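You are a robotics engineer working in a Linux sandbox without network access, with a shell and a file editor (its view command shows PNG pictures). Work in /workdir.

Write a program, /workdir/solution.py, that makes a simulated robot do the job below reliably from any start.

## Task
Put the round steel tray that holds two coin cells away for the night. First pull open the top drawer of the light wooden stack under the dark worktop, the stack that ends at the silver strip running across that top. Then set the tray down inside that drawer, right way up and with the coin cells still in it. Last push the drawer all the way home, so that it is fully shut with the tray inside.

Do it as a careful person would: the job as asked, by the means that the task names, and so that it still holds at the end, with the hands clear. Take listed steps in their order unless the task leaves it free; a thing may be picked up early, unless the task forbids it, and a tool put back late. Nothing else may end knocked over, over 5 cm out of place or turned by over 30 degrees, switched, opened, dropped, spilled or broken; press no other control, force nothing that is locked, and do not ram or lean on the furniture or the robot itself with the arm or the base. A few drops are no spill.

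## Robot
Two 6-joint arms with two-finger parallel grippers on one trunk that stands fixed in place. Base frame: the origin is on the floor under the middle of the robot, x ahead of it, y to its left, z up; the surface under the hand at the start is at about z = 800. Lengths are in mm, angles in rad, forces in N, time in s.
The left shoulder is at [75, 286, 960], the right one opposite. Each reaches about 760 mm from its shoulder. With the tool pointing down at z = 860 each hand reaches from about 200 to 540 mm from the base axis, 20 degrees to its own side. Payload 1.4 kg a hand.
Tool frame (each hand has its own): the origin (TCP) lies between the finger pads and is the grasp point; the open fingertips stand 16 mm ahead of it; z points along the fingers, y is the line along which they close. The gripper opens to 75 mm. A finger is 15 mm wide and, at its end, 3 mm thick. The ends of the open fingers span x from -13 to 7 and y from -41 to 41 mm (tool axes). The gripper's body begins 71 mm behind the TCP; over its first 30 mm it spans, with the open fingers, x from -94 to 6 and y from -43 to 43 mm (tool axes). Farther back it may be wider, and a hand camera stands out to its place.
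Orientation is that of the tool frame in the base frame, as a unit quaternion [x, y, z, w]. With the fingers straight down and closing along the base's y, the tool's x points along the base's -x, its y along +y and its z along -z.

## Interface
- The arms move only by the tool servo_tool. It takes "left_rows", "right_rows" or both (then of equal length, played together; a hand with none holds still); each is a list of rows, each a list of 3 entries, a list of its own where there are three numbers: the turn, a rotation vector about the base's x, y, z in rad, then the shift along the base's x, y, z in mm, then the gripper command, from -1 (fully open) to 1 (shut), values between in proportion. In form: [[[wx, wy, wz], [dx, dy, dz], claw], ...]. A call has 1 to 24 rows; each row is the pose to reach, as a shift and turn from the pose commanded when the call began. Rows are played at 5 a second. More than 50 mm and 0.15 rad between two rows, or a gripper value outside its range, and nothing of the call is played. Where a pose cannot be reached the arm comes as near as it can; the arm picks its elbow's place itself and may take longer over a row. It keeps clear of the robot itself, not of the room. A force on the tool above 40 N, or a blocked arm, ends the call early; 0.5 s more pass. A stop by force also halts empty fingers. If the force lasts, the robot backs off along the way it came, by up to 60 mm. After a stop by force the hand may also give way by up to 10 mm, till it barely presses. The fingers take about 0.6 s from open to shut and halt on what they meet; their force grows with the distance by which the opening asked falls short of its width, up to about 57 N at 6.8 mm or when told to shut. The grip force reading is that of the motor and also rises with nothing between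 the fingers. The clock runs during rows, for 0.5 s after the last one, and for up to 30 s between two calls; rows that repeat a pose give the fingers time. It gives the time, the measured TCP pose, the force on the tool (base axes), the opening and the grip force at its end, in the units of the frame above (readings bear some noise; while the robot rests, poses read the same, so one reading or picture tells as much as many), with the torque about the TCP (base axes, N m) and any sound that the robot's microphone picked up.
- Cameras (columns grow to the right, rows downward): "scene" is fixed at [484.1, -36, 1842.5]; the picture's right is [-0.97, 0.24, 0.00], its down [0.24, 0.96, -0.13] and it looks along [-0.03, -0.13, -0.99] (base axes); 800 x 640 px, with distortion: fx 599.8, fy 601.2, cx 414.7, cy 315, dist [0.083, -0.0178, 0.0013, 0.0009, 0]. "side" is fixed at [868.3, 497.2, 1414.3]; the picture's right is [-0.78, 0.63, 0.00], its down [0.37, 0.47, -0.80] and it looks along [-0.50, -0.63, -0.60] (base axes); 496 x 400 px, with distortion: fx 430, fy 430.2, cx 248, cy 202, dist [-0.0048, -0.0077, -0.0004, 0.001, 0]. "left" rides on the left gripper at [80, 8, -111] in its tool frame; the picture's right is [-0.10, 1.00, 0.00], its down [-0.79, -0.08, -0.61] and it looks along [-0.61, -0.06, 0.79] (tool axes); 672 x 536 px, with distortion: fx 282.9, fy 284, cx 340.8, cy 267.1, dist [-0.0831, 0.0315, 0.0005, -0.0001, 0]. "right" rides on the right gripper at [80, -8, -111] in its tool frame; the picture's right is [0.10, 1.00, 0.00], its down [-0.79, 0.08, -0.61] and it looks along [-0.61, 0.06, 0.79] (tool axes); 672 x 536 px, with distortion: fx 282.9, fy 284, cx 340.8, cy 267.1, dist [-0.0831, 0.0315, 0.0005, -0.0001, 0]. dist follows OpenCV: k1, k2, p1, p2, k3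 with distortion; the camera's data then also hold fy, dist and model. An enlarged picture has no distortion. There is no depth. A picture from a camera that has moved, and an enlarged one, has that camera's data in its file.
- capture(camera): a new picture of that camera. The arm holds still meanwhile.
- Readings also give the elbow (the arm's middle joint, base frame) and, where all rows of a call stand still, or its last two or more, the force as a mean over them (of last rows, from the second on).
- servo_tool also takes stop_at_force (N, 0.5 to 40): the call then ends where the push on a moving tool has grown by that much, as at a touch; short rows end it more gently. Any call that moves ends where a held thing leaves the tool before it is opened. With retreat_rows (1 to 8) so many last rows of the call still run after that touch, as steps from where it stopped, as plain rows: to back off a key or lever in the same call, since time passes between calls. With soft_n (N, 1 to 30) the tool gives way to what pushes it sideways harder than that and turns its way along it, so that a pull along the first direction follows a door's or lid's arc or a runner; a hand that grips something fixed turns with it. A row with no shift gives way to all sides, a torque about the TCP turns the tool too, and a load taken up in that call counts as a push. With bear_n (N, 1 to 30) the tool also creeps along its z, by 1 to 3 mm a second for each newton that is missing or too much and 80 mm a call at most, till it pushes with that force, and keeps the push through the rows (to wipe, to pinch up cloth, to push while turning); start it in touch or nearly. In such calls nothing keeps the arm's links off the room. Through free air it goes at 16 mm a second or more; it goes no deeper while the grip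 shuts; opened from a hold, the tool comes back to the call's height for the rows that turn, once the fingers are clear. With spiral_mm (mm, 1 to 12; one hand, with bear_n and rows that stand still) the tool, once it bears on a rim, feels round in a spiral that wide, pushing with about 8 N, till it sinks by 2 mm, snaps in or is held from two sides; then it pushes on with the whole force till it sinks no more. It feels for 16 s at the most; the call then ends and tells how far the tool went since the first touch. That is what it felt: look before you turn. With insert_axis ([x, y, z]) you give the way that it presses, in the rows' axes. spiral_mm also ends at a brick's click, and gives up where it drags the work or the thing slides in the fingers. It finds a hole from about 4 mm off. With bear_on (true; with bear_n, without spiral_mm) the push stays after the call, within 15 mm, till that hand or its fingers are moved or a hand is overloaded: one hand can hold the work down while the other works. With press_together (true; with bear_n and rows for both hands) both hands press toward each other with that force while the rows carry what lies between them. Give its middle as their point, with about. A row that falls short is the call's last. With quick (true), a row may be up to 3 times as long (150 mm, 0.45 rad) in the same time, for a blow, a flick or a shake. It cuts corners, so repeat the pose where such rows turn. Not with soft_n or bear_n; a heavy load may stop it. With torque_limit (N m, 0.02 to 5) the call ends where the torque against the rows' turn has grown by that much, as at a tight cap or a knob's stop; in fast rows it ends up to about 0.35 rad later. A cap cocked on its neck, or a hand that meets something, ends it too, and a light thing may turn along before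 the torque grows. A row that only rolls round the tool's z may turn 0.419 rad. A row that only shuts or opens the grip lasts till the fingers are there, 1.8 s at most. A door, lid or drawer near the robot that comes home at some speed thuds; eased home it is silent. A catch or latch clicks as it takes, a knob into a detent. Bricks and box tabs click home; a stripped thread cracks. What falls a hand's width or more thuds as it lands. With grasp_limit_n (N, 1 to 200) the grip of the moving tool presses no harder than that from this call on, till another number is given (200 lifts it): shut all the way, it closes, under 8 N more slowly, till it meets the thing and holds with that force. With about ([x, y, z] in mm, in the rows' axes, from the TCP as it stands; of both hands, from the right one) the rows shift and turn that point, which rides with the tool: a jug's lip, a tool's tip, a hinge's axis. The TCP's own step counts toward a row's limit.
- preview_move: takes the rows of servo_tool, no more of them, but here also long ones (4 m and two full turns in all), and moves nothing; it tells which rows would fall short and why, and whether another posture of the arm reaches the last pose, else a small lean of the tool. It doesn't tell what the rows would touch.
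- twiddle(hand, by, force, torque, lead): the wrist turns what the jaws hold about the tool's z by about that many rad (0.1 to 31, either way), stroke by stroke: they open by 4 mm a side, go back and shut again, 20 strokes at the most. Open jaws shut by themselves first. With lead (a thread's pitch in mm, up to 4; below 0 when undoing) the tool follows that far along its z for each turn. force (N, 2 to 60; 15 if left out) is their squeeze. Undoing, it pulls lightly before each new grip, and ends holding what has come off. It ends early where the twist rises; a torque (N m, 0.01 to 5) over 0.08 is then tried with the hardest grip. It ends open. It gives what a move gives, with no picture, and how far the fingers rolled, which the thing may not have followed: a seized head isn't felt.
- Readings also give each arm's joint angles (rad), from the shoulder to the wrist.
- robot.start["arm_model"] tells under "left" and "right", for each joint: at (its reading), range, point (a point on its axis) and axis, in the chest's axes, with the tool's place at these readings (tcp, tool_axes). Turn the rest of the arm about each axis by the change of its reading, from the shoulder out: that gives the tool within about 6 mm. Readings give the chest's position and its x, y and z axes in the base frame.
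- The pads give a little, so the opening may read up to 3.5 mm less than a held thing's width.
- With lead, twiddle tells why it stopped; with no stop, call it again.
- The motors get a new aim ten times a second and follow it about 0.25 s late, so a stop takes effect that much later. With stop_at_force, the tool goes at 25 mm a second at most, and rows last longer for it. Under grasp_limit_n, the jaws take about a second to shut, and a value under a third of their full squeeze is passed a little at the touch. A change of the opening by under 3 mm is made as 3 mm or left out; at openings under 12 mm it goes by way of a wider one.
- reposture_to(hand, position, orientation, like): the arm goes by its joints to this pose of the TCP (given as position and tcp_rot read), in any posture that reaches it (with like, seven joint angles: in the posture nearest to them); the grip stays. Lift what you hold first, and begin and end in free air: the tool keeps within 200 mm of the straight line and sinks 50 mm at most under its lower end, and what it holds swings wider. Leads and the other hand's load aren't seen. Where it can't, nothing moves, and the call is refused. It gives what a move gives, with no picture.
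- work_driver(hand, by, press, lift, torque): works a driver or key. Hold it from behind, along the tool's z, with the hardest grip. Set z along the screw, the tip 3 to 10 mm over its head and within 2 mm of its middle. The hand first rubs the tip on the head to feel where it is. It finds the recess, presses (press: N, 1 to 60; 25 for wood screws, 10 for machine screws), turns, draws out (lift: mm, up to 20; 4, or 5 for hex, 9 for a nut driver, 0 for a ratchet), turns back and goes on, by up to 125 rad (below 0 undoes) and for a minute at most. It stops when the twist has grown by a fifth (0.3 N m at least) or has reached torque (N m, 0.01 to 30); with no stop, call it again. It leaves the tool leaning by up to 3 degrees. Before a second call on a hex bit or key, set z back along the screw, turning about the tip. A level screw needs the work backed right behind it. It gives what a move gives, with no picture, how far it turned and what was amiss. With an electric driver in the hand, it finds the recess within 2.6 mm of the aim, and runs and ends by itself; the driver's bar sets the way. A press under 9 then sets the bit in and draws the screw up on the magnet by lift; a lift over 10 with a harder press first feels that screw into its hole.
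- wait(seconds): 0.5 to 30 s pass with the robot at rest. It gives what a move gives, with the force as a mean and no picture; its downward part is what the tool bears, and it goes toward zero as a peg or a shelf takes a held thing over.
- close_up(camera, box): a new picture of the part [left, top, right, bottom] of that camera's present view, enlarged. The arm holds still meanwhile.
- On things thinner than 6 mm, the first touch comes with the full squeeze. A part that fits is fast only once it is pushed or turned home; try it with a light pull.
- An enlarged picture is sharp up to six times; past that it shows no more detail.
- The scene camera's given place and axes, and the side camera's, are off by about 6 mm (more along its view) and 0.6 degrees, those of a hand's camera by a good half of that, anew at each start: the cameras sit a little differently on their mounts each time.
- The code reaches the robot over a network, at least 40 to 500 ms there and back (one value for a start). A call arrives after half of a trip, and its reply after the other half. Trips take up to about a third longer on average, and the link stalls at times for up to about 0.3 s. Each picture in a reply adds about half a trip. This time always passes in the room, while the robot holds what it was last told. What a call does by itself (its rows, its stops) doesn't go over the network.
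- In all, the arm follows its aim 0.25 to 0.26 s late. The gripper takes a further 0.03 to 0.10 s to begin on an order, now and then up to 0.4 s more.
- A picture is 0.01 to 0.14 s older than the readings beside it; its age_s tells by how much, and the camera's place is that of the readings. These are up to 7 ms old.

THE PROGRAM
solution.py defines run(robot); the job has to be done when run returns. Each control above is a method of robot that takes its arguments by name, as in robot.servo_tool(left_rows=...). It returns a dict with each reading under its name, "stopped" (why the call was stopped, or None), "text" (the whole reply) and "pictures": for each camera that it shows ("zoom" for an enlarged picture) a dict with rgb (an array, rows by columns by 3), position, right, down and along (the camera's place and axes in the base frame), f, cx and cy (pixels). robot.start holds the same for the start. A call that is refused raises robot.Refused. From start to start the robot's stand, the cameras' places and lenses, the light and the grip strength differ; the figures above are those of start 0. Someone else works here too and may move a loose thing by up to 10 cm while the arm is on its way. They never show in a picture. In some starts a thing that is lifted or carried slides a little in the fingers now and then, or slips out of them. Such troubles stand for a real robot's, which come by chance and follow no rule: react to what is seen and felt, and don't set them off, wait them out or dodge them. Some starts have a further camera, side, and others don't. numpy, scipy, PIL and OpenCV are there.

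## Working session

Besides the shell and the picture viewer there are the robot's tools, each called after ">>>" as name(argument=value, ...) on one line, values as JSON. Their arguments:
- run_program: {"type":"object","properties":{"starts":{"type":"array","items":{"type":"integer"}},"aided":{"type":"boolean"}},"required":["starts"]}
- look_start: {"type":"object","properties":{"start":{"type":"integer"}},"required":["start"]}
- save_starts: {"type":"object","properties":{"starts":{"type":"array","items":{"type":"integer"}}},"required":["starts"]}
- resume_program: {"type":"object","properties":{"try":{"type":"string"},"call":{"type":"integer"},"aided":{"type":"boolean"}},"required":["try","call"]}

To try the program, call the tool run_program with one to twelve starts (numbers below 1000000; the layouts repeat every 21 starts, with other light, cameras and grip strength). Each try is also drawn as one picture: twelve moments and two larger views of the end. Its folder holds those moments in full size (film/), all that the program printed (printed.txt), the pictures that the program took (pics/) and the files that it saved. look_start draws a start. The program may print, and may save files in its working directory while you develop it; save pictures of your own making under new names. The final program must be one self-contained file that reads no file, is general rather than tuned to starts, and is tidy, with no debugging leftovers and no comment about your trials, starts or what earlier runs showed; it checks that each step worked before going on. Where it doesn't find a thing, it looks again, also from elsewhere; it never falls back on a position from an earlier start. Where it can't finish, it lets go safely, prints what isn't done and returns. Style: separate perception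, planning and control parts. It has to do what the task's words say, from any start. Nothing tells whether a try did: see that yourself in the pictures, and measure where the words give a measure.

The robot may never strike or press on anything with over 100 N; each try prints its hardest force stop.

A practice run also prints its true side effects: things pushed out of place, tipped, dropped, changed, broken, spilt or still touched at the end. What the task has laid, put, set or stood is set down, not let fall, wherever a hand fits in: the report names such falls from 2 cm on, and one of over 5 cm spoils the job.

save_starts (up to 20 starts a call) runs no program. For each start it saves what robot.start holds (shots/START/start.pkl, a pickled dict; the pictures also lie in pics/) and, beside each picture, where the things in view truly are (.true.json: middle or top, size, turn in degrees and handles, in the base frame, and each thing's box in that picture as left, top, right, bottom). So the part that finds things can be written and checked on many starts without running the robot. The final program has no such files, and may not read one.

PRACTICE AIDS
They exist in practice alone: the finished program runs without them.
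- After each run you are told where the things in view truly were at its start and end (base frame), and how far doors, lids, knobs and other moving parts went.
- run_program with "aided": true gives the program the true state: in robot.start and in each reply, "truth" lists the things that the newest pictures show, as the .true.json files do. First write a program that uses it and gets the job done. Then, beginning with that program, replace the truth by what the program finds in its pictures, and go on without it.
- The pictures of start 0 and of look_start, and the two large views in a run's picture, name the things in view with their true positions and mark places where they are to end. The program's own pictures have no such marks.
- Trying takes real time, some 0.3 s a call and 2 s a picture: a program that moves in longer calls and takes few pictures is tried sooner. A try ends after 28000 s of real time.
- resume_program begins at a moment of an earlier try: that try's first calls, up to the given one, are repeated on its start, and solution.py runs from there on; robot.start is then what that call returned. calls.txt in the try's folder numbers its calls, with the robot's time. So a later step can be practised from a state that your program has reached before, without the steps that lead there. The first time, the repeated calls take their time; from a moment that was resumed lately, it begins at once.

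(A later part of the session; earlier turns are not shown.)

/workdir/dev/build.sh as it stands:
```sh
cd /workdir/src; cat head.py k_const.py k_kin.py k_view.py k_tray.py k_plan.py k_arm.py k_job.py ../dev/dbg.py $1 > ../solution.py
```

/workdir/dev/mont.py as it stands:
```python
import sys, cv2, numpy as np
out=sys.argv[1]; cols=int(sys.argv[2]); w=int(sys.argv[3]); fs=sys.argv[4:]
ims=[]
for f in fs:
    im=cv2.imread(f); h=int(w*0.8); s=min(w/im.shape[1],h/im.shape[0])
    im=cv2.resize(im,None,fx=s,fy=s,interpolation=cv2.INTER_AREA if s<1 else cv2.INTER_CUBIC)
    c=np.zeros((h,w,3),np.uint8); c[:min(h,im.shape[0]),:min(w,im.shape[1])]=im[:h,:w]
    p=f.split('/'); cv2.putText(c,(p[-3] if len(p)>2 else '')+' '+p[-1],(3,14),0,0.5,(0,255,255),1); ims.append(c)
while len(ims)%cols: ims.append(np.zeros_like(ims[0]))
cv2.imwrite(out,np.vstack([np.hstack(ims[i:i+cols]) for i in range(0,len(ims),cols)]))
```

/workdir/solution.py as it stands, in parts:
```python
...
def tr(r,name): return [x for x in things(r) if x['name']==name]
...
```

```bash
cd /workdir; ls runs; ls runs/016_start0; cat runs/016_start0/printed.txt
```

```text
003_start4
004_start1
005_start9
006_start9
007_start4
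008_start4
009_start4
010_start4
011_start4
012_start4
013_start4
014_start4
015_start0
015_start1
015_start2
016_start0
016_start1
016_start2
calls.txt
film
film.png
pics
printed.txt
solution.py
    # pull Pull(side='left', right=-150, way=-1, yaw=-10, pitch=-8)
face     24.6 aim [ -23.6 -145.8  726.4] at [ -14.1 -149.3  731.8] F [29.8  7.6 12.1] gap 74.6 0.1 je [-27 -18  48 -52 -69  14] op 0 [-0.0] [([-160.0, -41.0, 815.0], 0)]  
clamp    31.1 aim [ -16.1 -150.   746. ] at [ -11.9 -151.3  740.9] F [ 1.3 -2.2  0.5] gap 28.2 22.5 je [-10  10   2  -9 -23   0] op 0 [-0.0] [([-160.0, -41.0, 815.0], 0)]  
eased    35.3 aim [  18.9 -150.   737. ] at [  20.2 -146.4  727.9] F [-7.5 -2.6 -7.4] gap 74.6 0.1 je [ 4 15 -6  7  2  6] op 0 [-0.0] [([-160.0, -41.0, 815.0], 0)]  
    ! left 52.5 stopped in row 1 (left hand): the force on the tool passed its limit at 40 N (the readings are from after the stop); the commanded pose is now the measured one | []
face     52.5 aim [ -26.3 -146.7  720. ] at [ -26.3 -146.7  720. ] F [-0.3 -3.  -4.5] gap 74.6 0.0 je [ 0 -2  2  1 -1  0] op 0 [-0.0] [([-160.0, -41.0, 815.0], 0)] stopped in row 1 (left hand): the force on the tool passed its limit at 40 N (the readings are from after the stop); the commanded pose is now the measured one 
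clamp    61.1 aim [ -28.3 -150.   735. ] at [ -25.  -152.3  729.6] F [ 1.8 -0.8 -1.5] gap 49.9 22.7 je [ -5   8   6 -11   0  -4] op 0 [-0.0] [([-160.0, -41.0, 815.0], 0)]  
draw     64.2 aim [  -8.4 -150.   735. ] at [  -9.5 -155.2  729.6] F [-13.   -3.3  -5.3] gap 49.9 23.0 je [ 12   1 -31  -1  38  -8] op 0 [0.4] [([-148.0, -41.0, 815.0], 0)]  
draw     66.3 aim [   3.6 -150.   735. ] at [  -3.2 -155.1  730.4] F [-24.9  -5.2  -6.6] gap 50.6 25.6 je [ 26  -8 -47  42  76 -18] op 0 [5.3] [([-148.0, -41.0, 815.0], 0)]  
draw     67.6 aim [   7.6 -150.   735. ] at [  -0.1 -154.9  730.6] F [-26.9  -6.5  -9.5] gap 50.2 25.4 je [ 29  -6 -49  42  86 -18] op 0 [8.1] [([-148.0, -41.0, 815.0], 0)]  
draw     68.9 aim [  11.6 -150.   735. ] at [   2.2 -155.   730.2] F [-24.4  -5.2  -6.7] gap 50.2 25.0 je [ 32  -1 -60  48  89 -19] op 0 [10.1] [([-148.0, -41.0, 815.0], 0)]  
draw     70.2 aim [  15.6 -150.   735. ] at [   6.7 -154.7  730.2] F [-24.4  -5.4  -7.4] gap 50.2 25.5 je [ 33  -7 -51  46  92 -20] op 0 [14.2] [([-148.0, -41.0, 815.0], 0)]  
eased    76.1 aim [  41.7 -154.7  721.2] at [  42.3 -153.2  706.7] F [-5.1 -1.6 -4.6] gap 74.9 0.0 je [ 12  19 -15  31  33   1] op 14 [14.3] [([-148.0, -41.0, 815.0], 0)]  
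in       82.9 aim [   2.3 -143.7  711.9] at [  17.4 -142.6  688.3] F [9.3 0.  1.1] gap 40.0 0.1 je [-15   3  52   6 -39 -20] op 14 [14.3] [([-148.0, -41.0, 815.0], 0)]  
pinch    85.7 aim [   0.8 -143.4  722.8] at [  -2.3 -155.8  727.7] F [-8.  -5.9 -0.6] gap 18.6 56.7 je [ -4  -8  14 -27  52  32] op 14 [22.3] [([-148.0, -41.0, 815.0], 0)]  
pull     87.4 aim [  24.9 -155.8  727.7] at [   9.9 -172.8  780.4] F [1.5 4.2 6.5] gap 18.6 57.2 je [  10  -71    6 -113   86   43] op 27 [54.8] [([-148.0, -41.0, 815.0], 0)]  
pull     89.6 aim [  43.3 -172.8  780.4] at [  47.2 -162.   757. ] F [-3.   2.1 -4.7] gap 19.5 57.1 je [ 24  18  17 -30  43  -7] op 64 [68.6] [([-148.0, -41.0, 815.0], 0)]  
pull     91.9 aim [  99.2 -162.   757. ] at [ 102.8 -151.8  735.2] F [-8.   0.9 -5.6] gap 19.2 57.6 je [25  9 -2 37 41 -4] op 119 [109.3] [([-148.0, -41.0, 815.0], 0)]  
pull     94.6 aim [ 172.8 -151.8  735.2] at [ 170.  -150.9  734.2] F [-5.   1.   0.3] gap 18.6 57.1 je [ 18 -11 -13   4  45  32] op 187 [176.5] [([-148.0, -41.0, 815.0], 0)]  
pull     97.2 aim [ 240.  -150.9  734.2] at [ 236.4 -149.8  735.1] F [-5.9  0.1 -0.5] gap 18.6 56.9 je [ 20  -6 -12 -13  45  50] op 253 [242.9] [([-148.0, -41.0, 815.0], 0)]  
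pull     99.7 aim [ 306.4 -149.8  735.1] at [ 303.6 -148.2  737. ] F [-6.6 -0.4  2.6] gap 18.9 57.0 je [ 18 -17 -15  27  26  43] op 320 [309.0] [([-148.0, -41.0, 815.0], 0)]  
pull    100.7 aim [ 318.3 -148.2  737. ] at [ 316.8 -146.6  737.4] F [-4.7 -3.1  0.3] gap 18.9 57.3 je [ 15 -14 -13  32  27  37] op 334 [321.6] [([-148.0, -41.0, 815.0], 0)]  
let go  104.8 aim [ 341.5 -147.3  741.6] at [ 339.8 -145.9  731. ] F [-0.7  0.1 -4. ] gap 43.8 0.1 je [ 11  14   2  26  42 -12] op 334 [321.9] [([-148.0, -41.0, 815.0], 0)]  
    # free 19.0 85.1814
    # sight Tray(centre=([ 709.2, -212.6,  830. ]), normal=([0., 0., 1.])) Tray(centre=([ 708.3, -214.7,  838.6]), normal=([-0.1, -0.1,  1. ]))
sight   122.8 aim [-84.6  40.8 968.1] at [-83.9  38.8 973.5] F [-2.5 -3.3  1.3] gap 40.0 0.1 je [  1 -20  18 -17  -9 -14] op 334 [321.9] [([-148.0, -41.0, 815.0], 0)]  
    # sight Tray(centre=([ 705.5, -217.6,  838.6]), normal=([0., 0., 1.])) Tray(centre=([ 707.7, -215.4,  837.1]), normal=([-0. , -0.1,  1. ]))
sight   125.7 aim [-114.    21.2  886.5] at [-111.6   21.4  889.3] F [ 4.7  6.4 -0.7] gap 40.0 0.0 je [  2 -18  24 -10  -4  -2] op 334 [321.9] [([-148.0, -41.0, 815.0], 0)]  
at rim  129.6 aim [-126.4    2.4  828.9] at [-124.9    1.2  832.7] F [ 7.  10.2 -1.1] gap 40.0 0.0 je [  2 -24  34 -21  -4  -2] op 334 [321.9] [([-148.0, -41.0, 815.0], 0)]  
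closed  132.3 aim [-126.4    2.4  828.9] at [-127.1    1.   835.9] F [3.  5.  0.7] gap 3.2 57.1 je [  1 -11   2  -2   2   0] op 334 [321.9] [([-151.0, -47.0, 817.0], 4)]  
    # held [ -5.  -47.2  18. ] [ 0.  -0.4 -0.9] (([ -6.3, -45.3,  13.6]), ([-0. , -0.4, -0.9]))
lift    135.1 aim [-127.1    1.   865. ] at [-127.1   -1.2  862.4] F [-4.4 -6.4 -4.5] gap 3.2 56.8 je [  0   7  68   5 -20  -1] op 334 [321.9] [([-148.0, -45.0, 838.0], 4)]  
    # held [ -5.  -47.2  18. ] [ 0.  -0.4 -0.9] (([ -7.6, -47. ,  19.1]), ([-0. , -0.4, -0.9]))
over    141.1 aim [148.9  71.6 866.4] at [148.4  69.8 864.1] F [-2.  -7.3 -3.8] gap 3.2 57.3 je [ -3  25  16  36 -10   0] op 334 [321.9] [([153.0, 18.0, 842.0], 5)]  
    # held [ -5.  -47.2  18. ] [ 0.  -0.4 -0.9] None
down    144.6 aim [146.9  74.  724. ] at [147.4  68.4 729.7] F [ 1.  -0.6 -0.4] gap 3.2 56.8 je [ 3 10  4 48 -7  0] op 334 [321.9] [([153.0, 16.0, 709.0], 4)]  
down    147.6 aim [146.7  69.  640.8] at [147.3  69.  644.6] F [1.6 4.  2.4] gap 3.2 56.5 je [ 3  6 24 40 -5 -1] op 334 [321.9] [([152.0, 18.0, 623.0], 5)]  
    # held [ -5.  -47.2  18. ] [ 0.  -0.4 -0.9] (([ -7.8, -50.2,  20.2]), ([ 0. , -0.4, -0.9]))
rest    154.1 aim [147.7  75.6 605.8] at [146.2  63.4 624.3] F [ 1.3  6.7 13. ] gap 3.2 57.3 je [  1 -35  17  58  -7  -2] op 334 [321.8] [([150.0, 11.0, 607.0], 3)]  
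unload  155.3 aim [146.2  63.4 616.3] at [146.6  62.8 624.6] F [ 1.3  7.3 10.8] gap 3.5 57.1 je [ -2 -28  25  -8  -6  -8] op 334 [321.8] [([150.0, 10.0, 606.0], 3)]  
open    156.8 aim [146.2  63.4 616.3] at [146.5  60.4 622.3] F [-0.   1.3  2.9] gap 30.4 0.0 je [ -2 -18  11  -6  -9  -8] op 334 [321.8] [([149.0, 11.0, 605.0], 0)]  
away    158.9 aim [146.5  82.8 677.9] at [147.8  83.  674.1] F [ 0.2 -2.6 -3.1] gap 30.4 0.0 je [ -1  13   2 -20  -6  -4] op 334 [321.8] [([149.0, 11.0, 605.0], 0)]  
    # placed Tray(centre=([460.2, -26.9, 620. ]), normal=([0., 0., 1.])) 0.49640214 Tray(centre=([458.7, -30.7, 629.1]), normal=([ 0. , -0.1,  1. ]))
prepush 178.5 aim [ 341.2 -152.5  730.5] at [ 343.6 -150.3  719.5] F [ 0.2 -1.9  0.6] gap 0.0 42.2 je [  8  -1   2  58  31 -10] op 334 [321.8] [([149.0, 11.0, 605.0], 0)]  
push    181.4 aim [ 252.6 -150.   714. ] at [ 255.5 -153.3  715.4] F [5.5 0.3 4.4] gap 0.0 42.3 je [ -5 -14  18   1  16 -12] op 334 [264.5] [([92.0, 10.0, 605.0], 0)]  
push    183.9 aim [ 171.8 -150.   714. ] at [ 175.5 -154.2  713.2] F [7.1 1.6 6.4] gap 0.0 42.2 je [ -4 -15  18  14  21 -12] op 334 [184.8] [([12.0, 10.0, 605.0], 0)]  
push    186.4 aim [  90.9 -150.   714. ] at [  94.4 -155.4  713.7] F [7.6 1.5 5.4] gap 0.0 42.1 je [ -7 -13  16  10  14 -12] op 334 [104.4] [([-69.0, 10.0, 605.0], 0)]  
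push    188.9 aim [  10. -150.  714.] at [  12.1 -156.6  714.2] F [12.5  3.1  6.4] gap 0.0 41.4 je [ -8 -14   8  19  11 -11] op 334 [23.3] [([-150.0, 10.0, 605.0], 0)]  
    ! left 199.6 stopped in row 1 (left hand): the force on the tool passed its limit at 40 N (the readings are from after the stop); the commanded pose is now the measured one | []
home    199.6 aim [ -14.9 -155.7  712. ] at [ -14.9 -155.7  712. ] F [11.4  5.3  6. ] gap 0.0 0.2 je [-1 -1  5 -3  1  0] op 334 [-0.0] [([-173.0, 9.0, 605.0], 0)] stopped in row 1 (left hand): the force on the tool passed its limit at 40 N (the readings are from after the stop); the commanded pose is now the measured one 
```

```bash
cd /workdir; cat runs/016_start1/printed.txt
```

```text
    # pull Pull(side='right', right=150, way=1, yaw=-5, pitch=-4)
face     15.4 aim [ 12.2 147.  722.4] at [ 20.8 152.1 743.1] F [19.5 -6.1  7.5] gap 75.0 0.0 je [-32 -22  35 -88 -79   6] op 0 [0.0] [([-158.0, -32.0, 815.0], 0)]  
clamp    21.3 aim [ 18.8 150.  746. ] at [ 20.7 150.5 743.7] F [-1.3  1.3 -1.8] gap 0.0 0.0 je [ -4   7  -1  -5 -10   3] op 0 [0.0] [([-158.0, -32.0, 815.0], 0)]  
eased    25.3 aim [ 53.8 150.  737. ] at [ 54.7 147.6 727.8] F [-4.9  3.6 -4.1] gap 75.0 0.0 je [ 3 16 -8 12  4 -1] op 0 [-0.0] [([-158.0, -32.0, 815.0], 0)]  
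face     31.6 aim [ 16.1 137.6 696.4] at [ 23.4 140.7 703.7] F [13.6 -4.1  6.2] gap 75.0 0.1 je [-20 -14  28 -37 -41   4] op 0 [-0.0] [([-158.0, -32.0, 815.0], 0)]  
clamp    38.2 aim [ 21.4 150.  735. ] at [ 24.3 147.  725.6] F [-2.   1.6 -3.2] gap 0.0 11.0 je [ 1 17  0 -3 -2  2] op 0 [-0.0] [([-158.0, -32.0, 815.0], 0)]  
eased    42.2 aim [ 56.4 150.  726. ] at [ 58.1 147.1 717.5] F [-4.3  2.3 -4.8] gap 74.6 0.0 je [ 3 15 -4  5  5  2] op 0 [-0.0] [([-158.0, -32.0, 815.0], 0)]  
face     48.4 aim [ 11.  148.3 741.3] at [ 24.1 148.7 742.6] F [19.7 -7.2  7.2] gap 74.6 0.0 je [-28  -7  40 -49 -72  -4] op 0 [-0.0] [([-158.0, -32.0, 815.0], 0)]  
clamp    54.2 aim [ 22.1 150.  757. ] at [ 26.2 150.  749.7] F [ 0.2  1.2 -2. ] gap 0.0 16.5 je [-5 10  6 -9 -2 -3] op 0 [-0.0] [([-158.0, -32.0, 815.0], 0)]  
eased    58.3 aim [ 57.1 150.  748. ] at [ 57.8 148.8 738.8] F [-3.4  2.1 -4.4] gap 75.0 0.0 je [ 3 19 -9  8  8  2] op 0 [-0.0] [([-158.0, -32.0, 815.0], 0)]  
face     69.2 aim [ -7.7 141.  716.1] at [ -2.8 153.1 745. ] F [18.9 -6.   9.8] gap 75.0 0.5 je [-32 -34  29 -78 -57  10] op 0 [-0.0] [([-158.0, -32.0, 815.0], 0)]  
clamp    78.0 aim [ -4.8 150.  746. ] at [ -1.9 156.2 768.5] F [8.1 0.5 3.5] gap 51.9 23.6 je [-26 -13  -3 -58 -72  -6] op 0 [-0.0] [([-158.0, -32.0, 815.0], 0)]  
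draw     80.8 aim [ -8.4 150.  746. ] at [-10.8 160.4 768. ] F [-2.9  2.2  0.1] gap 51.7 22.6 je [ -1 -19 -27 -65 -17 -12] op 0 [-0.0] [([-170.0, -32.0, 815.0], 0)]  
draw     82.8 aim [  3.6 150.  746. ] at [ -8.9 161.4 768.6] F [-17.4   6.8  -4.7] gap 51.5 21.5 je [ 22 -15 -49 -52  56 -17] op 0 [0.0] [([-170.0, -32.0, 815.0], 0)]  
draw     84.5 aim [  7.6 150.  746. ] at [ -5.9 161.4 768.9] F [-18.4   6.2  -5. ] gap 51.2 23.3 je [ 27 -18 -44 -52  69 -23] op 0 [1.7] [([-170.0, -32.0, 815.0], 0)]  
draw     85.7 aim [ 11.6 150.  746. ] at [ -3.4 161.2 769.2] F [-20.5   6.4  -3.4] gap 51.0 22.2 je [ 32 -17 -43 -55  80 -25] op 0 [3.3] [([-170.0, -32.0, 815.0], 0)]  
draw     86.9 aim [ 15.6 150.  746. ] at [ -0.9 161.1 769.2] F [-19.4   4.9  -4.4] gap 50.8 20.9 je [ 35 -14 -50 -51  85 -24] op 0 [4.1] [([-170.0, -32.0, 815.0], 0)]  
draw     88.7 aim [ 19.6 150.  746. ] at [  2.6 160.  768.9] F [-19.6   4.7  -4.2] gap 50.5 21.8 je [ 38 -15 -48 -56  90 -20] op 0 [5.3] [([-170.0, -32.0, 815.0], 0)]  
draw     90.4 aim [ 23.6 150.  746. ] at [  6.2 159.8 769.1] F [-19.2   3.7  -2.5] gap 50.2 23.9 je [ 39 -15 -50 -52  86 -19] op 0 [6.7] [([-170.0, -32.0, 815.0], 0)]  
eased    97.0 aim [ 41.2 159.8 760.1] at [ 42.  158.3 749.8] F [-2.3  1.4 -2.8] gap 75.0 0.1 je [ 3 19 -8  7  6  2] op 14 [6.8] [([-170.0, -32.0, 815.0], 0)]  
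in      102.8 aim [ -3.  147.9 752.1] at [  6.2 149.8 759.3] F [10.6 -2.3  4.1] gap 40.0 0.1 je [-19 -16  28 -40 -50  -2] op 14 [6.8] [([-170.0, -32.0, 815.0], 0)]  
pinch   105.4 aim [ -3.8 147.8 763.1] at [  3.9 150.6 767.2] F [ 8.1 -2.2  3.7] gap 18.4 58.2 je [-15 -11  16 -26 -40 -35] op 14 [5.2] [([-170.0, -32.0, 815.0], 0)]  
pull    107.2 aim [ 31.1 150.6 767.2] at [ 30.1 154.3 767.1] F [-7.2  3.3  0.1] gap 17.9 58.4 je [ 14   4 -13 -51  40 -53] op 41 [27.4] [([-170.0, -32.0, 815.0], 0)]  
pull    108.8 aim [ 70.4 154.3 767.1] at [ 68.3 154.1 766.1] F [-6.6  2.   0. ] gap 17.9 57.7 je [ 20   6 -13 -58  37 -53] op 79 [64.6] [([-170.0, -32.0, 815.0], 0)]  
pull    111.1 aim [127.7 154.1 766.1] at [126.2 153.4 763.9] F [-6.3  1.4  0. ] gap 17.9 58.3 je [ 19   5 -10 -50  33 -63] op 137 [121.7] [([-170.0, -32.0, 815.0], 0)]  
pull    113.5 aim [196.2 153.4 763.9] at [194.3 152.8 761.1] F [-5.8  0.6 -0.7] gap 17.9 57.7 je [ 19   4 -12 -38  26 -72] op 205 [188.9] [([-170.0, -32.0, 815.0], 0)]  
pull    115.9 aim [264.3 152.8 761.1] at [262.9 152.1 758. ] F [-6.2  0.1  0.1] gap 17.7 58.5 je [ 19   6 -11 -45  21 -71] op 273 [255.9] [([-170.0, -32.0, 815.0], 0)]  
pull    118.1 aim [324.5 152.1 758. ] at [323.2 152.9 755.4] F [-5.9  0.8 -0.9] gap 17.7 57.8 je [ 18   6  -9 -41  14 -73] op 334 [315.2] [([-170.0, -32.0, 815.0], 0)]  
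let go  121.9 aim [348.3 152.  759.2] at [348.  149.4 754.4] F [-2.6  0.8 -4. ] gap 43.7 0.0 je [  2   7   2  25   8 -13] op 334 [315.3] [([-170.0, -32.0, 815.0], 0)]  
    # free 43.0 90.36279
    # sight Tray(centre=([670.6, 170.4, 830. ]), normal=([0., 0., 1.])) Tray(centre=([669.5, 171.1, 835.6]), normal=([-0.,  0.,  1.]))
sight   139.8 aim [-114.  -138.9  968.1] at [-115.  -139.1  963. ] F [-4.8  9.7  2.2] gap 40.0 0.1 je [ -2   4  12 -10  -4 -10] op 334 [315.3] [([-170.0, -32.0, 815.0], 0)]  
    # sight Tray(centre=([668.1, 172.5, 835.6]), normal=([0., 0., 1.])) Tray(centre=([671. , 168.6, 831. ]), normal=([-0.,  0.,  1.]))
sight   142.4 aim [-128.1  -89.5  884.9] at [-128.1  -92.6  888.9] F [ 2.5 -5.2 -0.9] gap 40.0 0.1 je [ -2 -11   2  12  -2  -1] op 334 [315.3] [([-170.0, -32.0, 815.0], 0)]  
at rim  146.2 aim [-140.8  -69.1  824.9] at [-140.3  -72.4  829.6] F [ 2.8 -5.9  0.5] gap 40.0 0.0 je [ -3 -19  15   5  -1   1] op 334 [315.3] [([-170.0, -32.0, 815.0], 0)]  
closed  148.9 aim [-140.8  -69.1  824.9] at [-140.9  -70.2  829.6] F [ 2.  -3.3  0.8] gap 3.2 58.1 je [ -1 -12   6   5   2   3] op 334 [315.3] [([-168.0, -29.0, 816.0], 3)]  
    # held [-5.  47.2 18. ] [ 0.   0.4 -0.9] (([-6.7, 46.2, 16.5]), ([-0. ,  0.3, -0.9]))
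lift    151.4 aim [-140.9  -70.2  865. ] at [-140.5  -70.6  855.7] F [ 1.  -2.3 -3.8] gap 3.2 58.4 je [  0  36  27  30 -15   7] op 334 [315.3] [([-166.0, -30.0, 839.0], 3)]  
    # held [-5.  47.2 18. ] [ 0.   0.4 -0.9] (([-7.5, 46.5, 17.7]), ([-0. ,  0.3, -0.9]))
over    156.4 aim [147.2 -10.3 856.1] at [147.3  -7.9 863.6] F [-0.2  1.5 -1. ] gap 3.2 58.1 je [  0  11  14  44 -14   9] op 334 [315.3] [([147.0, 40.0, 847.0], 3)]  
    # held [-5.  47.2 18. ] [ 0.   0.4 -0.9] (([-8.3, 45.9, 18.6]), ([-0. ,  0.4, -0.9]))
down    159.8 aim [146.7 -12.8 718.6] at [148.   -7.  729.1] F [ 0.1 -0.1 -0.5] gap 3.2 58.1 je [  3   6  12  44 -12  10] op 334 [315.3] [([146.0, 41.0, 713.0], 3)]  
down    162.6 aim [146.8  -7.8 637.4] at [148.   -7.  643.8] F [ 0.9 -6.3  0.3] gap 3.2 57.9 je [  3   3  32  37 -10  10] op 334 [315.3] [([147.0, 40.0, 627.0], 3)]  
    # held [-5.  47.2 18. ] [ 0.   0.4 -0.9] (([-5.3, 39.9,  9.9]), ([-0.1,  0.3, -0.9]))
rest    168.4 aim [146.1 -11.8 602.4] at [149.   -0.2 621.7] F [ 0.3 -0.3  3.6] gap 3.2 57.9 je [  5 -15  14  52  -9  11] op 334 [315.2] [([147.0, 47.0, 607.0], 3)]  
unload  169.9 aim [149.   -0.2 613.7] at [149.5   0.2 622.1] F [  0.  -12.1   9. ] gap 3.2 58.6 je [  0 -21   3  28  -2   2] op 334 [315.2] [([146.0, 48.0, 607.0], 3)]  
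open    172.1 aim [149.   -0.2 613.7] at [150.5   0.6 623. ] F [ 0.   0.1 -0.2] gap 30.3 0.1 je [  2 -23   3  30  -2   2] op 334 [315.2] [([146.0, 48.0, 605.0], 0)]  
away    174.1 aim [150.5 -21.9 678.6] at [150.2 -24.3 670.4] F [-0.4 -0.8 -1.1] gap 30.3 0.2 je [ -1  22 -12   5  -4  -5] op 334 [315.2] [([146.0, 48.0, 605.0], 0)]  
    # placed Tray(centre=([ 499.8, -115.7,  620. ]), normal=([0., 0., 1.])) 0.6012117 Tray(centre=([ 500.5, -114.4,  621.8]), normal=([0. , 0.1, 1. ]))
prepush 192.0 aim [341.2 149.1 715.2] at [343.1 150.2 718.7] F [3.  0.1 5.5] gap 0.0 44.3 je [ -8 -11   1  13 -13  -6] op 334 [315.2] [([146.0, 48.0, 605.0], 0)]  
push    194.6 aim [252.7 150.  714. ] at [259.4 150.7 720.2] F [ 6.1 -0.9  4.9] gap 0.0 44.9 je [-21 -14  15  -6 -35  -2] op 334 [267.3] [([98.0, 48.0, 605.0], 0)]  
push    197.0 aim [171.8 150.  714. ] at [177.1 151.4 720.5] F [ 6.5 -1.3  6.9] gap 0.0 44.7 je [-17 -11  11 -15 -31  -1] op 334 [186.8] [([17.0, 48.0, 605.0], 0)]  
push    199.5 aim [ 90.9 150.  714. ] at [ 97.7 152.7 721.8] F [ 8.  -3.7  6.5] gap 0.0 44.6 je [-20 -15  18 -16 -40  -4] op 334 [108.8] [([-61.0, 49.0, 605.0], 0)]  
push    201.9 aim [ 10. 150. 714.] at [ 15.2 153.8 722.5] F [ 9.5 -3.3  6.2] gap 0.0 44.5 je [-17 -16  17 -16 -35  -2] op 334 [27.5] [([-142.0, 48.0, 605.0], 0)]  
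home    214.0 aim [-35.  147.5 715.6] at [-16.2 154.  720.9] F [22.  -4.5  9.2] gap 0.0 44.1 je [ -49  -13   26  -14 -129   -2] op 334 [-0.0] [([-169.0, 49.0, 605.0], 0)]  
```

```bash
cd /workdir; cat runs/016_start2/printed.txt
```

```text
    # pull Pull(side='left', right=-150, way=-1, yaw=-15, pitch=-6)
face     34.3 aim [ -47.5 -147.3  728.1] at [ -36.1 -149.9  733.5] F [24.3  4.8  9.9] gap 74.6 0.1 je [-27 -19  52 -48 -63  17] op 0 [-0.0] [([-171.0, -39.0, 815.0], 0)]  
clamp    43.5 aim [ -38.1 -150.   746. ] at [ -34.5 -150.9  739.9] F [ 1.4  0.1 -2.5] gap 50.6 24.0 je [ -5  14   0 -13  -8   3] op 0 [-0.0] [([-171.0, -39.0, 815.0], 0)]  
draw     46.5 aim [  -8.4 -150.   746. ] at [ -10.4 -153.7  739.8] F [-13.5  -3.6  -5.7] gap 50.6 24.4 je [ 12   7 -35  -3  28  -1] op 0 [0.2] [([-150.0, -39.0, 815.0], 0)]  
draw     48.8 aim [   3.6 -150.   746. ] at [  -5.3 -154.5  740.3] F [-27.   -5.3  -9. ] gap 50.9 25.9 je [ 28   3 -57  31  74 -15] op 0 [3.6] [([-150.0, -39.0, 815.0], 0)]  
draw     50.2 aim [   7.6 -150.   746. ] at [  -2.6 -154.5  740.2] F [-24.3  -3.7  -7.6] gap 50.7 25.3 je [ 32   5 -58  31  82 -18] op 0 [6.1] [([-150.0, -39.0, 815.0], 0)]  
draw     51.7 aim [  11.6 -150.   746. ] at [   1.2 -154.8  739.9] F [-25.8  -5.3  -8.5] gap 50.7 25.6 je [ 34   2 -57  35  86 -21] op 0 [9.5] [([-150.0, -39.0, 815.0], 0)]  
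draw     53.1 aim [  15.6 -150.   746. ] at [   4.6 -154.6  739.9] F [-25.2  -4.4  -7.8] gap 50.7 24.9 je [ 34   4 -60  32  90 -21] op 0 [12.7] [([-150.0, -39.0, 815.0], 0)]  
eased    59.7 aim [  39.6 -154.6  730.9] at [  41.  -152.1  722. ] F [-3.9 -1.3 -4.3] gap 74.7 0.1 je [ 3 15 -6  7  6  3] op 13 [12.8] [([-150.0, -39.0, 815.0], 0)]  
in       67.2 aim [  -2.5 -148.7  723.9] at [   0.2 -150.8  730. ] F [14.1  6.2  8.9] gap 39.7 0.3 je [ -9 -10  13 -24 -20  -5] op 13 [12.8] [([-150.0, -39.0, 815.0], 0)]  
pinch    70.3 aim [  -3.6 -148.4  734.9] at [  -1.3 -151.   742.4] F [7.7 2.6 2.9] gap 18.6 49.9 je [ -9 -10  11 -26 -18  18] op 13 [12.8] [([-150.0, -39.0, 815.0], 0)]  
pull     72.2 aim [  25.4 -151.   742.4] at [  24.9 -153.5  742.6] F [-7.7 -3.   0. ] gap 18.4 50.8 je [  7   7 -22 -41  41  34] op 40 [36.3] [([-150.0, -39.0, 815.0], 0)]  
pull     74.0 aim [  64.7 -153.5  742.6] at [  63.1 -154.1  742.5] F [-6.9 -2.4 -0.3] gap 18.4 50.2 je [ 13   9 -23 -35  42  35] op 78 [73.9] [([-150.0, -39.0, 815.0], 0)]  
pull     76.5 aim [ 122.  -154.1  742.5] at [ 121.  -154.6  741.7] F [-7.  -1.6  0. ] gap 18.6 49.7 je [ 10   2 -18 -24  39  31] op 136 [131.5] [([-150.0, -39.0, 815.0], 0)]  
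pull     79.1 aim [ 191.  -154.6  741.7] at [ 189.9 -155.   741.5] F [-5.8 -1.9  0. ] gap 18.6 50.1 je [ 13  -1 -14 -16  40  30] op 205 [199.7] [([-150.0, -39.0, 815.0], 0)]  
pull     81.8 aim [ 259.9 -155.   741.5] at [ 259.2 -155.4  741.6] F [-4.9 -1.5  0.4] gap 18.6 49.7 je [ 10   1 -13 -22  34  39] op 274 [268.5] [([-150.0, -39.0, 815.0], 0)]  
pull     84.2 aim [ 320.3 -155.4  741.6] at [ 319.2 -155.1  741.8] F [-6.  -1.2  0.1] gap 18.6 49.8 je [ 13   4 -10 -26  29  46] op 334 [327.5] [([-150.0, -39.0, 815.0], 0)]  
let go   88.8 aim [ 344.1 -155.4  745.8] at [ 342.9 -153.6  742.5] F [-1.7  0.4 -4.1] gap 44.5 0.0 je [  7  11   0 -18  11  13] op 334 [327.6] [([-150.0, -39.0, 815.0], 0)]  
    # free 37.0 85.93799
    # sight Tray(centre=([ 660.1, -189.6,  830. ]), normal=([0., 0., 1.])) Tray(centre=([ 662.8, -187.3,  822.1]), normal=([ 0., -0.,  1.]))
sight   108.6 aim [-82.6  48.5 968.1] at [-81.3  48.5 970. ] F [ 2.6  3.  -1.3] gap 40.0 0.0 je [ -2 -14  17 -11 -11  -6] op 334 [327.6] [([-150.0, -39.0, 815.0], 0)]  
    # sight Tray(centre=([ 668.5, -187.3,  822.1]), normal=([0., 0., 1.])) Tray(centre=([ 668.5, -185.9,  821.9]), normal=([ 0., -0.,  1.]))
sight   112.1 aim [-114.6   39.4  869.2] at [-113.1   37.4  876.7] F [-2.3 -4.1  2.1] gap 40.0 0.0 je [  4 -16   1  -2   1   6] op 334 [327.6] [([-150.0, -39.0, 815.0], 0)]  
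at rim  116.8 aim [-131.4   11.6  818.2] at [-128.7   13.5  821.7] F [2.3 3.4 2. ] gap 40.0 0.1 je [  4 -16  14   3   1   8] op 334 [327.6] [([-150.0, -39.0, 815.0], 0)]  
closed  120.1 aim [-131.4   11.6  818.2] at [-131.2   10.7  823.2] F [0.7 1.  0.5] gap 4.5 50.3 je [ 2 -7 -2  3  3 10] op 334 [327.6] [([-150.0, -40.0, 815.0], 0)]  
    # held [ -5.  -47.2  18. ] [ 0.  -0.4 -0.9] (([ -5.3, -42.1,  13.9]), ([ 0. , -0.4, -0.9]))
lift    123.5 aim [-131.2   10.7  865. ] at [-130.3   11.2  855. ] F [ 1.3  1.4 -5. ] gap 4.5 49.7 je [  0  39  25  32 -16   4] op 334 [327.6] [([-149.0, -39.0, 844.0], 1)]  
    # held [ -5.  -47.2  18. ] [ 0.  -0.4 -0.9] (([ -6.6, -45.7,  19. ]), ([ 0. , -0.4, -0.9]))
over    130.5 aim [148.1  86.7 869.6] at [147.7  88.2 864. ] F [-0.4  0.1 -5.3] gap 4.5 50.0 je [ -4  25  28  31 -17   2] op 334 [327.6] [([162.0, 35.0, 852.0], 2)]  
    # held [ -5.  -47.2  18. ] [ 0.  -0.4 -0.9] None
down    134.6 aim [146.7  89.2 725.2] at [147.9  85.9 729.7] F [ 0.2  0.9 -0.8] gap 4.5 50.1 je [  4   6   7  51 -11  12] op 334 [327.6] [([161.0, 33.0, 721.0], 1)]  
down    137.9 aim [146.6  86.3 641.6] at [148.1  86.5 644.9] F [-0.8  1.7 -1.1] gap 4.5 49.8 je [ 4  6 18 46 -8 12] op 334 [327.6] [([159.0, 34.0, 636.0], 1)]  
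    # held [ -5.  -47.2  18. ] [ 0.  -0.4 -0.9] (([ -4.8, -41.1,  12.3]), ([-0. , -0.4, -0.9]))
rest    149.0 aim [147.   88.1 591.6] at [147.8  85.2 611.4] F [ 1.8 13.7 21.9] gap 4.6 49.4 je [  4 -53  46  66  -6  13] op 334 [327.5] [([158.0, 33.0, 605.0], 0)]  
unload  151.1 aim [147.8  85.2 603.4] at [149.   84.8 612. ] F [ 0.4  6.1 10.4] gap 4.6 50.2 je [  6 -30  23  -2   6   6] op 334 [327.5] [([158.0, 32.0, 605.0], 0)]  
open    152.7 aim [147.8  85.2 603.4] at [148.1  81.7 609.7] F [-0.2  2.3  2.6] gap 29.6 0.1 je [  4 -18   8  -2   6   4] op 334 [327.5] [([158.0, 32.0, 605.0], 0)]  
away    155.0 aim [148.1 104.2 665.3] at [147.4 104.7 662.5] F [ 0.5 -2.8 -4.5] gap 29.6 0.0 je [  1  12  -4 -10   4   1] op 334 [327.5] [([158.0, 32.0, 605.0], 0)]  
    # placed Tray(centre=([398.3, -19.9, 620. ]), normal=([0., 0., 1.])) 0.55669165 Tray(centre=([399.8, -16.9, 614.7]), normal=([ 0.1, -0. ,  1. ]))
prepush 175.3 aim [ 343.3 -150.3  717.1] at [ 343.3 -149.9  718.6] F [ 1.2 -0.9  3.3] gap 0.0 38.8 je [-1 -6  2  1 -5 -2] op 334 [327.5] [([158.0, 32.0, 605.0], 0)]  
push    178.4 aim [ 252.9 -150.   714. ] at [ 257.1 -150.   717.5] F [ 4.7 -0.   4. ] gap 0.0 38.7 je [-12  -7  13 -10 -18  -3] op 334 [267.3] [([98.0, 33.0, 605.0], 0)]  
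push    181.0 aim [ 172. -150.  714.] at [ 176.3 -149.5  717.5] F [5.  1.  4.3] gap 0.0 38.9 je [-10 -11  17  -6 -23  -4] op 334 [187.5] [([18.0, 33.0, 605.0], 0)]  
push    183.7 aim [  91. -150.  714.] at [  94.5 -148.9  718.2] F [7.9 2.4 4.3] gap 0.0 38.6 je [ -8 -11  15  -8 -25  -1] op 334 [106.4] [([-63.0, 34.0, 605.0], 0)]  
push    186.4 aim [  10. -150.  714.] at [  12.6 -147.7  719. ] F [9.  2.9 5.5] gap 0.0 38.2 je [ -8 -14  13  -1 -36  -2] op 334 [25.1] [([-144.0, 33.0, 605.0], 0)]  
    ! left 201.4 stopped in row 1 (left hand): the force on the tool passed its limit at 40 N (the readings are from after the stop); the commanded pose is now the measured one | []
home    201.4 aim [ -11.5 -141.3  716.5] at [ -11.5 -141.3  716.5] F [3.3 1.5 0.6] gap 0.0 0.2 je [ 0  0  1 -3  1  2] op 334 [-0.0] [([-169.0, 34.0, 605.0], 0)] stopped in row 1 (left hand): the force on the tool passed its limit at 40 N (the readings are from after the stop); the commanded pose is now the measured one 
```

View /workdir/runs/016_start0/film.png

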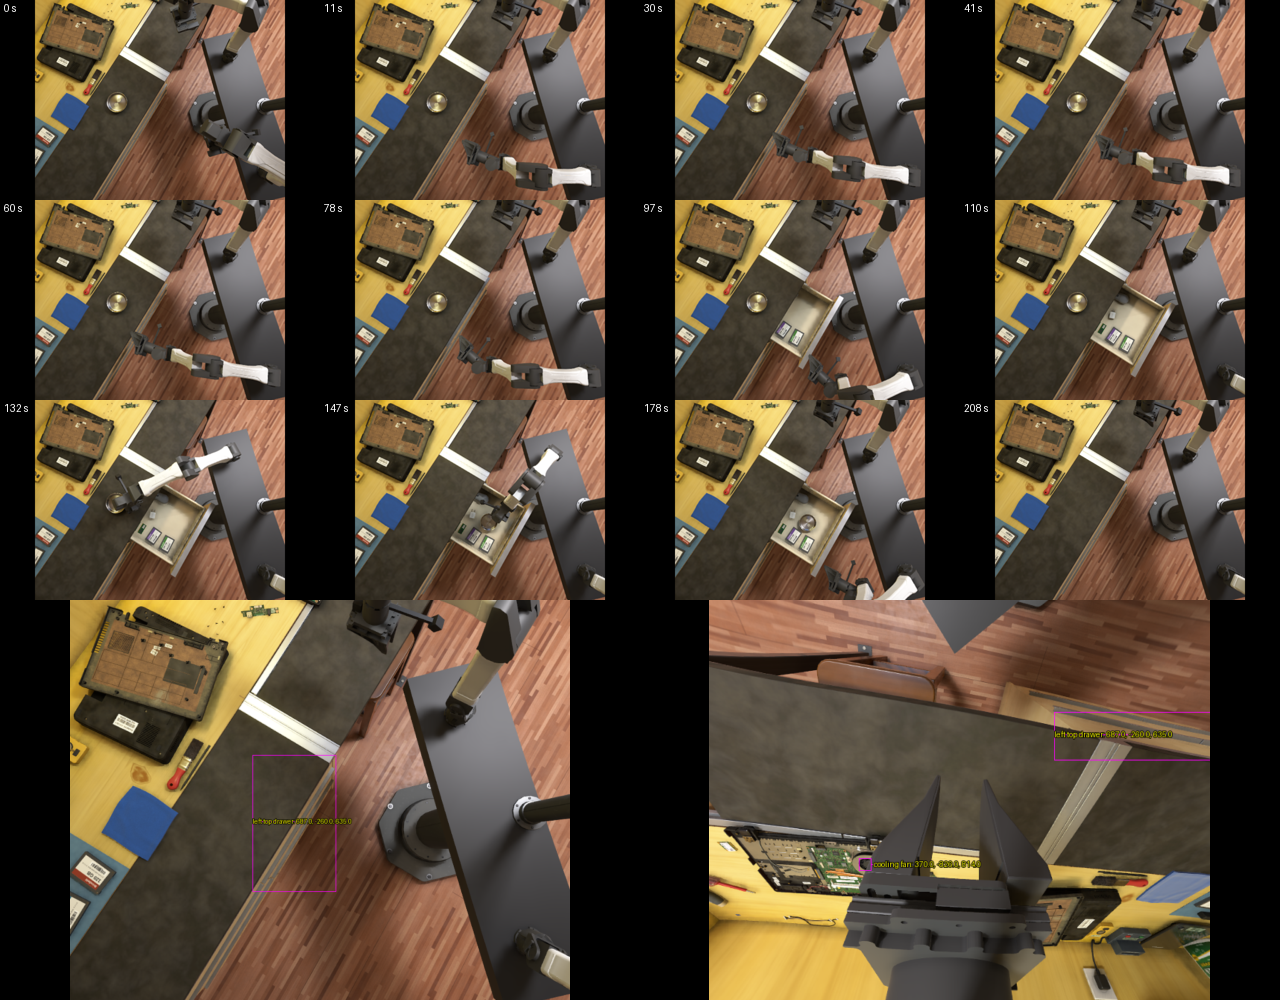

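```bash
cd /workdir; sed -n 45,75p runs/016_start0/calls.txt | cut -c1-260; ls runs/016_start0/pics runs/014_start4/pics runs/015_start0/pics | head -80; ls dev pics
```

```text
45 52.5 s servo_tool
46 53.8 s servo_tool
47 59.9 s servo_tool
48 61.1 s servo_tool
49 64.2 s servo_tool
50 66.3 s servo_tool
51 67.6 s servo_tool
52 68.9 s servo_tool
53 70.2 s servo_tool
54 72.0 s servo_tool
55 73.5 s servo_tool
56 74.6 s servo_tool
57 76.1 s servo_tool
58 78.0 s servo_tool
59 79.1 s servo_tool
60 80.2 s servo_tool
61 81.1 s servo_tool
62 82.9 s servo_tool
63 84.4 s servo_tool
64 85.7 s servo_tool
65 87.4 s servo_tool
66 89.6 s servo_tool
67 91.9 s servo_tool
68 94.6 s servo_tool
69 97.2 s servo_tool
70 99.7 s servo_tool
71 100.7 s servo_tool
72 101.8 s servo_tool
73 103.3 s servo_tool
74 104.8 s servo_tool
75 106.4 s servo_tool
runs/014_start4/pics:
000_left.json
000_left.png
000_right.json
000_right.png
000_scene.json
000_scene.png
000_side.json
000_side.png
022_right.json
022_right.png
023_zoom.json
023_zoom.png
026_right.json
026_right.png
028_right.json
028_right.png
030_right.json
030_right.png
032_right.json
032_right.png
035_right.json
035_right.png
037_right.json
037_right.png
039_right.json
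039_right.png
042_right.json
042_right.png
044_right.json
044_right.png
046_right.json
046_right.png
049_right.json
049_right.png
050_side.json
050_side.png
051_scene.json
051_scene.png
053_left.json
053_left.png
056_left.json
056_left.png
058_left.json
058_left.png
059_side.json
059_side.png
060_scene.json
060_scene.png

runs/015_start0/pics:
000_left.json
000_left.png
000_right.json
000_right.png
000_scene.json
000_scene.png
000_side.json
000_side.png
005_right.json
005_right.png
008_right.json
008_right.png
014_right.json
014_right.png
016_right.json
016_right.png
019_right.json
019_right.png
021_right.json
021_right.png
023_right.json
023_right.png
025_right.json
025_right.png
027_right.json
027_right.png
030_right.json
030_right.png
032_right.json
dev:
build.sh
dbg.py
e1.py
env.py
hookopt.py
ik0.py
kin0.py
lib0.py
meas.py
mont.py
p1.py
p2.py
p3.py
p4.py
p5.py
p6.py
p7.py
p8.py
p9.py
reg.py

pics:
```

```bash
cd /workdir; cat > dev/x1.py <<'EOF'
def run(robot):
    np.set_printoptions(precision=3)
    def show(r):
        print(r['time_s'], r['left_position'], r['left_tcp_rot'], r['left_joint angles'], r['left_contact_force'], r['left_wrist_torque'], r['left_finger_gap'], [x.get('now') for x in tr(r,'left top drawer')])
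    show(robot.start)
    print(robot.start['text'])
    for c in ('left','side','scene'):
        show(robot.capture(camera=c))
    show(robot.wait(seconds=2))
EOF
cp solution.py dev/sol_016.py; sh dev/build.sh ../dev/x1.py; tail -12 solution.py
```

```text
    if not ok or 'short' in t or 'sound' in t.lower(): print('    !',self.side,self.reading['time_s'],self.reading['stopped'],'|',[l for l in t.split('\n') if 'short' in l or 'sound' in l.lower()])
    return ok
Arm._play=_play
def run(robot):
    np.set_printoptions(precision=3)
    def show(r):
        print(r['time_s'], r['left_position'], r['left_tcp_rot'], r['left_joint angles'], r['left_contact_force'], r['left_wrist_torque'], r['left_finger_gap'], [x.get('now') for x in tr(r,'left top drawer')])
    show(robot.start)
    print(robot.start['text'])
    for c in ('left','side','scene'):
        show(robot.capture(camera=c))
    show(robot.wait(seconds=2))
```

>>> resume_program(try="016_start0", call=65, aided=true)

```text
start 0: the program crashed; ended at 88 s after 1 calls; force stops 1, the hardest at 40 N; side effects: drawer b1 is still touched; picture: runs/017_start0/film.png
truly, at the start (base frame, mm): left top drawer middle [687.0, -260.0, 635.0], slid to 0.0 (shut 0.0, open 360.0); steel parts dish middle [707.0, -212.0, 815.0], turned -135.0 degrees; cooling fan middle [370.0, -826.0, 814.0], turned to -0.0 degrees (shut 0.0, open 360.0); usb board middle [516.0, -762.0, 803.0], turned 84.0 degrees
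truly, at the end (base frame, mm): left top drawer middle [648.0, -221.0, 635.0], slid to 54.8 (shut 0.0, open 360.0); steel parts dish middle [707.0, -212.0, 815.0], turned -135.0 degrees; used 240 GB drive middle [691.0, -94.0, 593.0], turned -132.0 degrees; coin cell middle [718.0, -201.0, 816.0], turned -135.0 degrees; coin cell middle [697.0, -223.0, 816.0], turned -135.0 degrees; nylon spudger middle [797.0, -345.0, 802.0], turned -134.0 degrees; far left top drawer middle [1016.0, 69.0, 635.0], slid to 0.0 (shut 0.0, open 360.0); dust brush middle [820.0, -360.0, 808.0], turned -131.0 degrees; cooling fan middle [370.0, -826.0, 814.0], turned to -0.0 degrees (shut 0.0, open 360.0); microfibre cloth middle [969.0, -230.0, 803.0], its own corners [[968.0, -122.0, 803.0], [865.0, -229.0, 803.0], [970.0, -334.0, 803.0], [1072.0, -227.0, 803.0]], 100% lying open; left second drawer middle [684.0, -257.0, 408.0], slid to 0.0 (shut 0.0, open 360.0)
truly, parts that move: left top drawer slides from 0 (shut) to 360 (open) mm: 0 at the start, 0 to 54.8 on the way, 54.8 at the end; cooling fan turns from 0 (shut) to 360 (open) degrees: -0 at the start, -0 to -0 on the way, -0 at the end; far left top drawer slides from 0 (shut) to 360 (open) mm: 0 at the start, 0 to 0 on the way, 0 at the end; left second drawer slides from 0 (shut) to 360 (open) mm: 0 at the start, 0 to 0 on the way, 0 at the end
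87.4 [679.0, 5.1, 789.6] [-0.22, 0.684, -0.65, 0.248] [0.246, 1.639, 0.0, 0.764, -0.792, 0.922, 1.492] [-2.9, -1.0, 7.4] [-0.71, -0.18, 0.25] 18.6 [54.8]
time_s: 87.4
left_position: [679.0, 5.1, 789.6]
left_tcp_rot: [-0.22, 0.684, -0.65, 0.248]
left_contact_force: [-2.9, -1.0, 7.4]
left_wrist_torque: [-0.71, -0.18, 0.25]
left_finger_gap: 18.6
left_grasp_force: 57.2
left_joint angles: [0.246, 1.639, 0.0, 0.764, -0.792, 0.922, 1.492]
left_elbow: [334.9, 231.1, 941.9]
right_position: [230.4, -480.1, 999.8]
right_tcp_rot: [0.392, 0.92, -0.002, 0.001]
right_contact_force: [-0.4, 0.4, 0.6]
right_wrist_torque: [0.0, 0.01, -0.01]
right_finger_gap: 74.9
right_grasp_force: 0.0
right_joint angles: [-0.812, 0.073, 0.0, 1.67, 1.395, 1.574, -0.005]
right_elbow: [87.1, -329.2, 1223.0]
left joints allow a turn about the tool's z of: [3.491, -0.524]
chest position: [0.0, 0.1, 959.9]
chest axes: [[1.0, 0.0, 0.0], [0.0, 1.0, 0.0], [0.0, 0.0, 1.0]]
stops so far: 1, the hardest at 40 N
Traceback (most recent call last):
  File "solution.py", line 882, in run
    show(robot.capture(camera=c))
    ~~~~^^^^^^^^^^^^^^^^^^^^^^^^^
  File "solution.py", line 878, in show
    print(r['time_s'], r['left_position'], r['left_tcp_rot'], r['left_joint angles'], r['left_contact_force'], r['left_wrist_torque'], r['left_finger_gap'], [x.get('now') for x in tr(r,'left top drawer')])
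          ~^^^^^^^^^^
KeyError: 'time_s'
```

```bash
cd /workdir; sed -i 's/show(robot.capture(camera=c))/robot.capture(camera=c)/' dev/x1.py; sh dev/build.sh ../dev/x1.py
```

```text
(no output)
```

>>> resume_program(try="016_start0", call=65, aided=true)

```text
start 0: the program ran to its end; ended at 91 s after 4 calls; force stops 0; side effects: drawer b1 is still touched; picture: runs/018_start0/film.png
truly, at the start (base frame, mm): left top drawer middle [687.0, -260.0, 635.0], slid to 0.0 (shut 0.0, open 360.0); steel parts dish middle [707.0, -212.0, 815.0], turned -135.0 degrees; cooling fan middle [370.0, -826.0, 814.0], turned to -0.0 degrees (shut 0.0, open 360.0); usb board middle [516.0, -762.0, 803.0], turned 84.0 degrees
truly, at the end (base frame, mm): left top drawer middle [655.0, -228.0, 635.0], slid to 45.0 (shut 0.0, open 360.0); steel parts dish middle [707.0, -212.0, 815.0], turned -135.0 degrees; used 240 GB drive middle [698.0, -101.0, 593.0], turned -132.0 degrees; coin cell middle [718.0, -201.0, 816.0], turned -135.0 degrees; coin cell middle [697.0, -223.0, 816.0], turned -135.0 degrees; nylon spudger middle [797.0, -345.0, 802.0], turned -134.0 degrees; far left top drawer middle [1016.0, 69.0, 635.0], slid to 0.0 (shut 0.0, open 360.0); dust brush middle [820.0, -360.0, 808.0], turned -131.0 degrees; microfibre cloth middle [969.0, -230.0, 803.0], its own corners [[968.0, -122.0, 803.0], [865.0, -229.0, 803.0], [970.0, -334.0, 803.0], [1072.0, -227.0, 803.0]], 100% lying open; cooling fan middle [370.0, -826.0, 814.0], turned to -0.0 degrees (shut 0.0, open 360.0); left second drawer middle [684.0, -257.0, 408.0], slid to 0.0 (shut 0.0, open 360.0)
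truly, parts that move: left top drawer slides from 0 (shut) to 360 (open) mm: 0 at the start, 0 to 54.8 on the way, 45 at the end; cooling fan turns from 0 (shut) to 360 (open) degrees: -0 at the start, -0 to -0 on the way, -0 at the end; far left top drawer slides from 0 (shut) to 360 (open) mm: 0 at the start, 0 to 0 on the way, 0 at the end; left second drawer slides from 0 (shut) to 360 (open) mm: 0 at the start, 0 to 0 on the way, 0 at the end
87.4 [679.0, 5.1, 789.6] [-0.22, 0.684, -0.65, 0.248] [0.246, 1.639, 0.0, 0.764, -0.792, 0.922, 1.492] [-2.9, -1.0, 7.4] [-0.71, -0.18, 0.25] 18.6 [54.8]
time_s: 87.4
left_position: [679.0, 5.1, 789.6]
left_tcp_rot: [-0.22, 0.684, -0.65, 0.248]
left_contact_force: [-2.9, -1.0, 7.4]
left_wrist_torque: [-0.71, -0.18, 0.25]
left_finger_gap: 18.6
left_grasp_force: 57.2
left_joint angles: [0.246, 1.639, 0.0, 0.764, -0.792, 0.922, 1.492]
left_elbow: [334.9, 231.1, 941.9]
right_position: [230.4, -480.1, 999.8]
right_tcp_rot: [0.392, 0.92, -0.002, 0.001]
right_contact_force: [-0.4, 0.4, 0.6]
right_wrist_torque: [0.0, 0.01, -0.01]
right_finger_gap: 74.9
right_grasp_force: 0.0
right_joint angles: [-0.812, 0.073, 0.0, 1.67, 1.395, 1.574, -0.005]
right_elbow: [87.1, -329.2, 1223.0]
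left joints allow a turn about the tool's z of: [3.491, -0.524]
chest position: [0.0, 0.1, 959.9]
chest axes: [[1.0, 0.0, 0.0], [0.0, 1.0, 0.0], [0.0, 0.0, 1.0]]
stops so far: 1, the hardest at 40 N
90.8 [651.4, 6.8, 743.9] [-0.23, 0.717, -0.635, 0.173] [0.239, 1.67, 0.0, 0.806, -0.723, 0.826, 1.489] [-16.5, 5.7, 9.8] [-1.0, -0.15, 0.29] 18.6 [45.0]
```

```bash
cd /workdir; ls runs/018_start0/pics; python3 dev/mont.py pics/m.png 3 600 runs/018_start0/pics/*_left.png runs/018_start0/pics/*_side.png runs/018_start0/pics/*_scene.png; cat > dev/x1.py <<'EOF'
def run(robot):
    np.set_printoptions(precision=3)
    def show(r):
        print(r['time_s'], r['left_position'], r['left_joint angles'], r['left_contact_force'], r['left_wrist_torque'], r['left_finger_gap'], [x.get('now') for x in tr(r,'left top drawer')])
    show(robot.start)
    for i in range(12): show(robot.wait(seconds=0.5))
    show(robot.servo_tool(left_rows=[[[0,0,0],[0,0,0],1.0]]*2,grasp_limit_n=25))
    for i in range(8): show(robot.wait(seconds=0.5))
EOF
sh dev/build.sh ../dev/x1.py
```

```text
082_left.json
082_left.png
083_side.json
083_side.png
084_scene.json
084_scene.png
```

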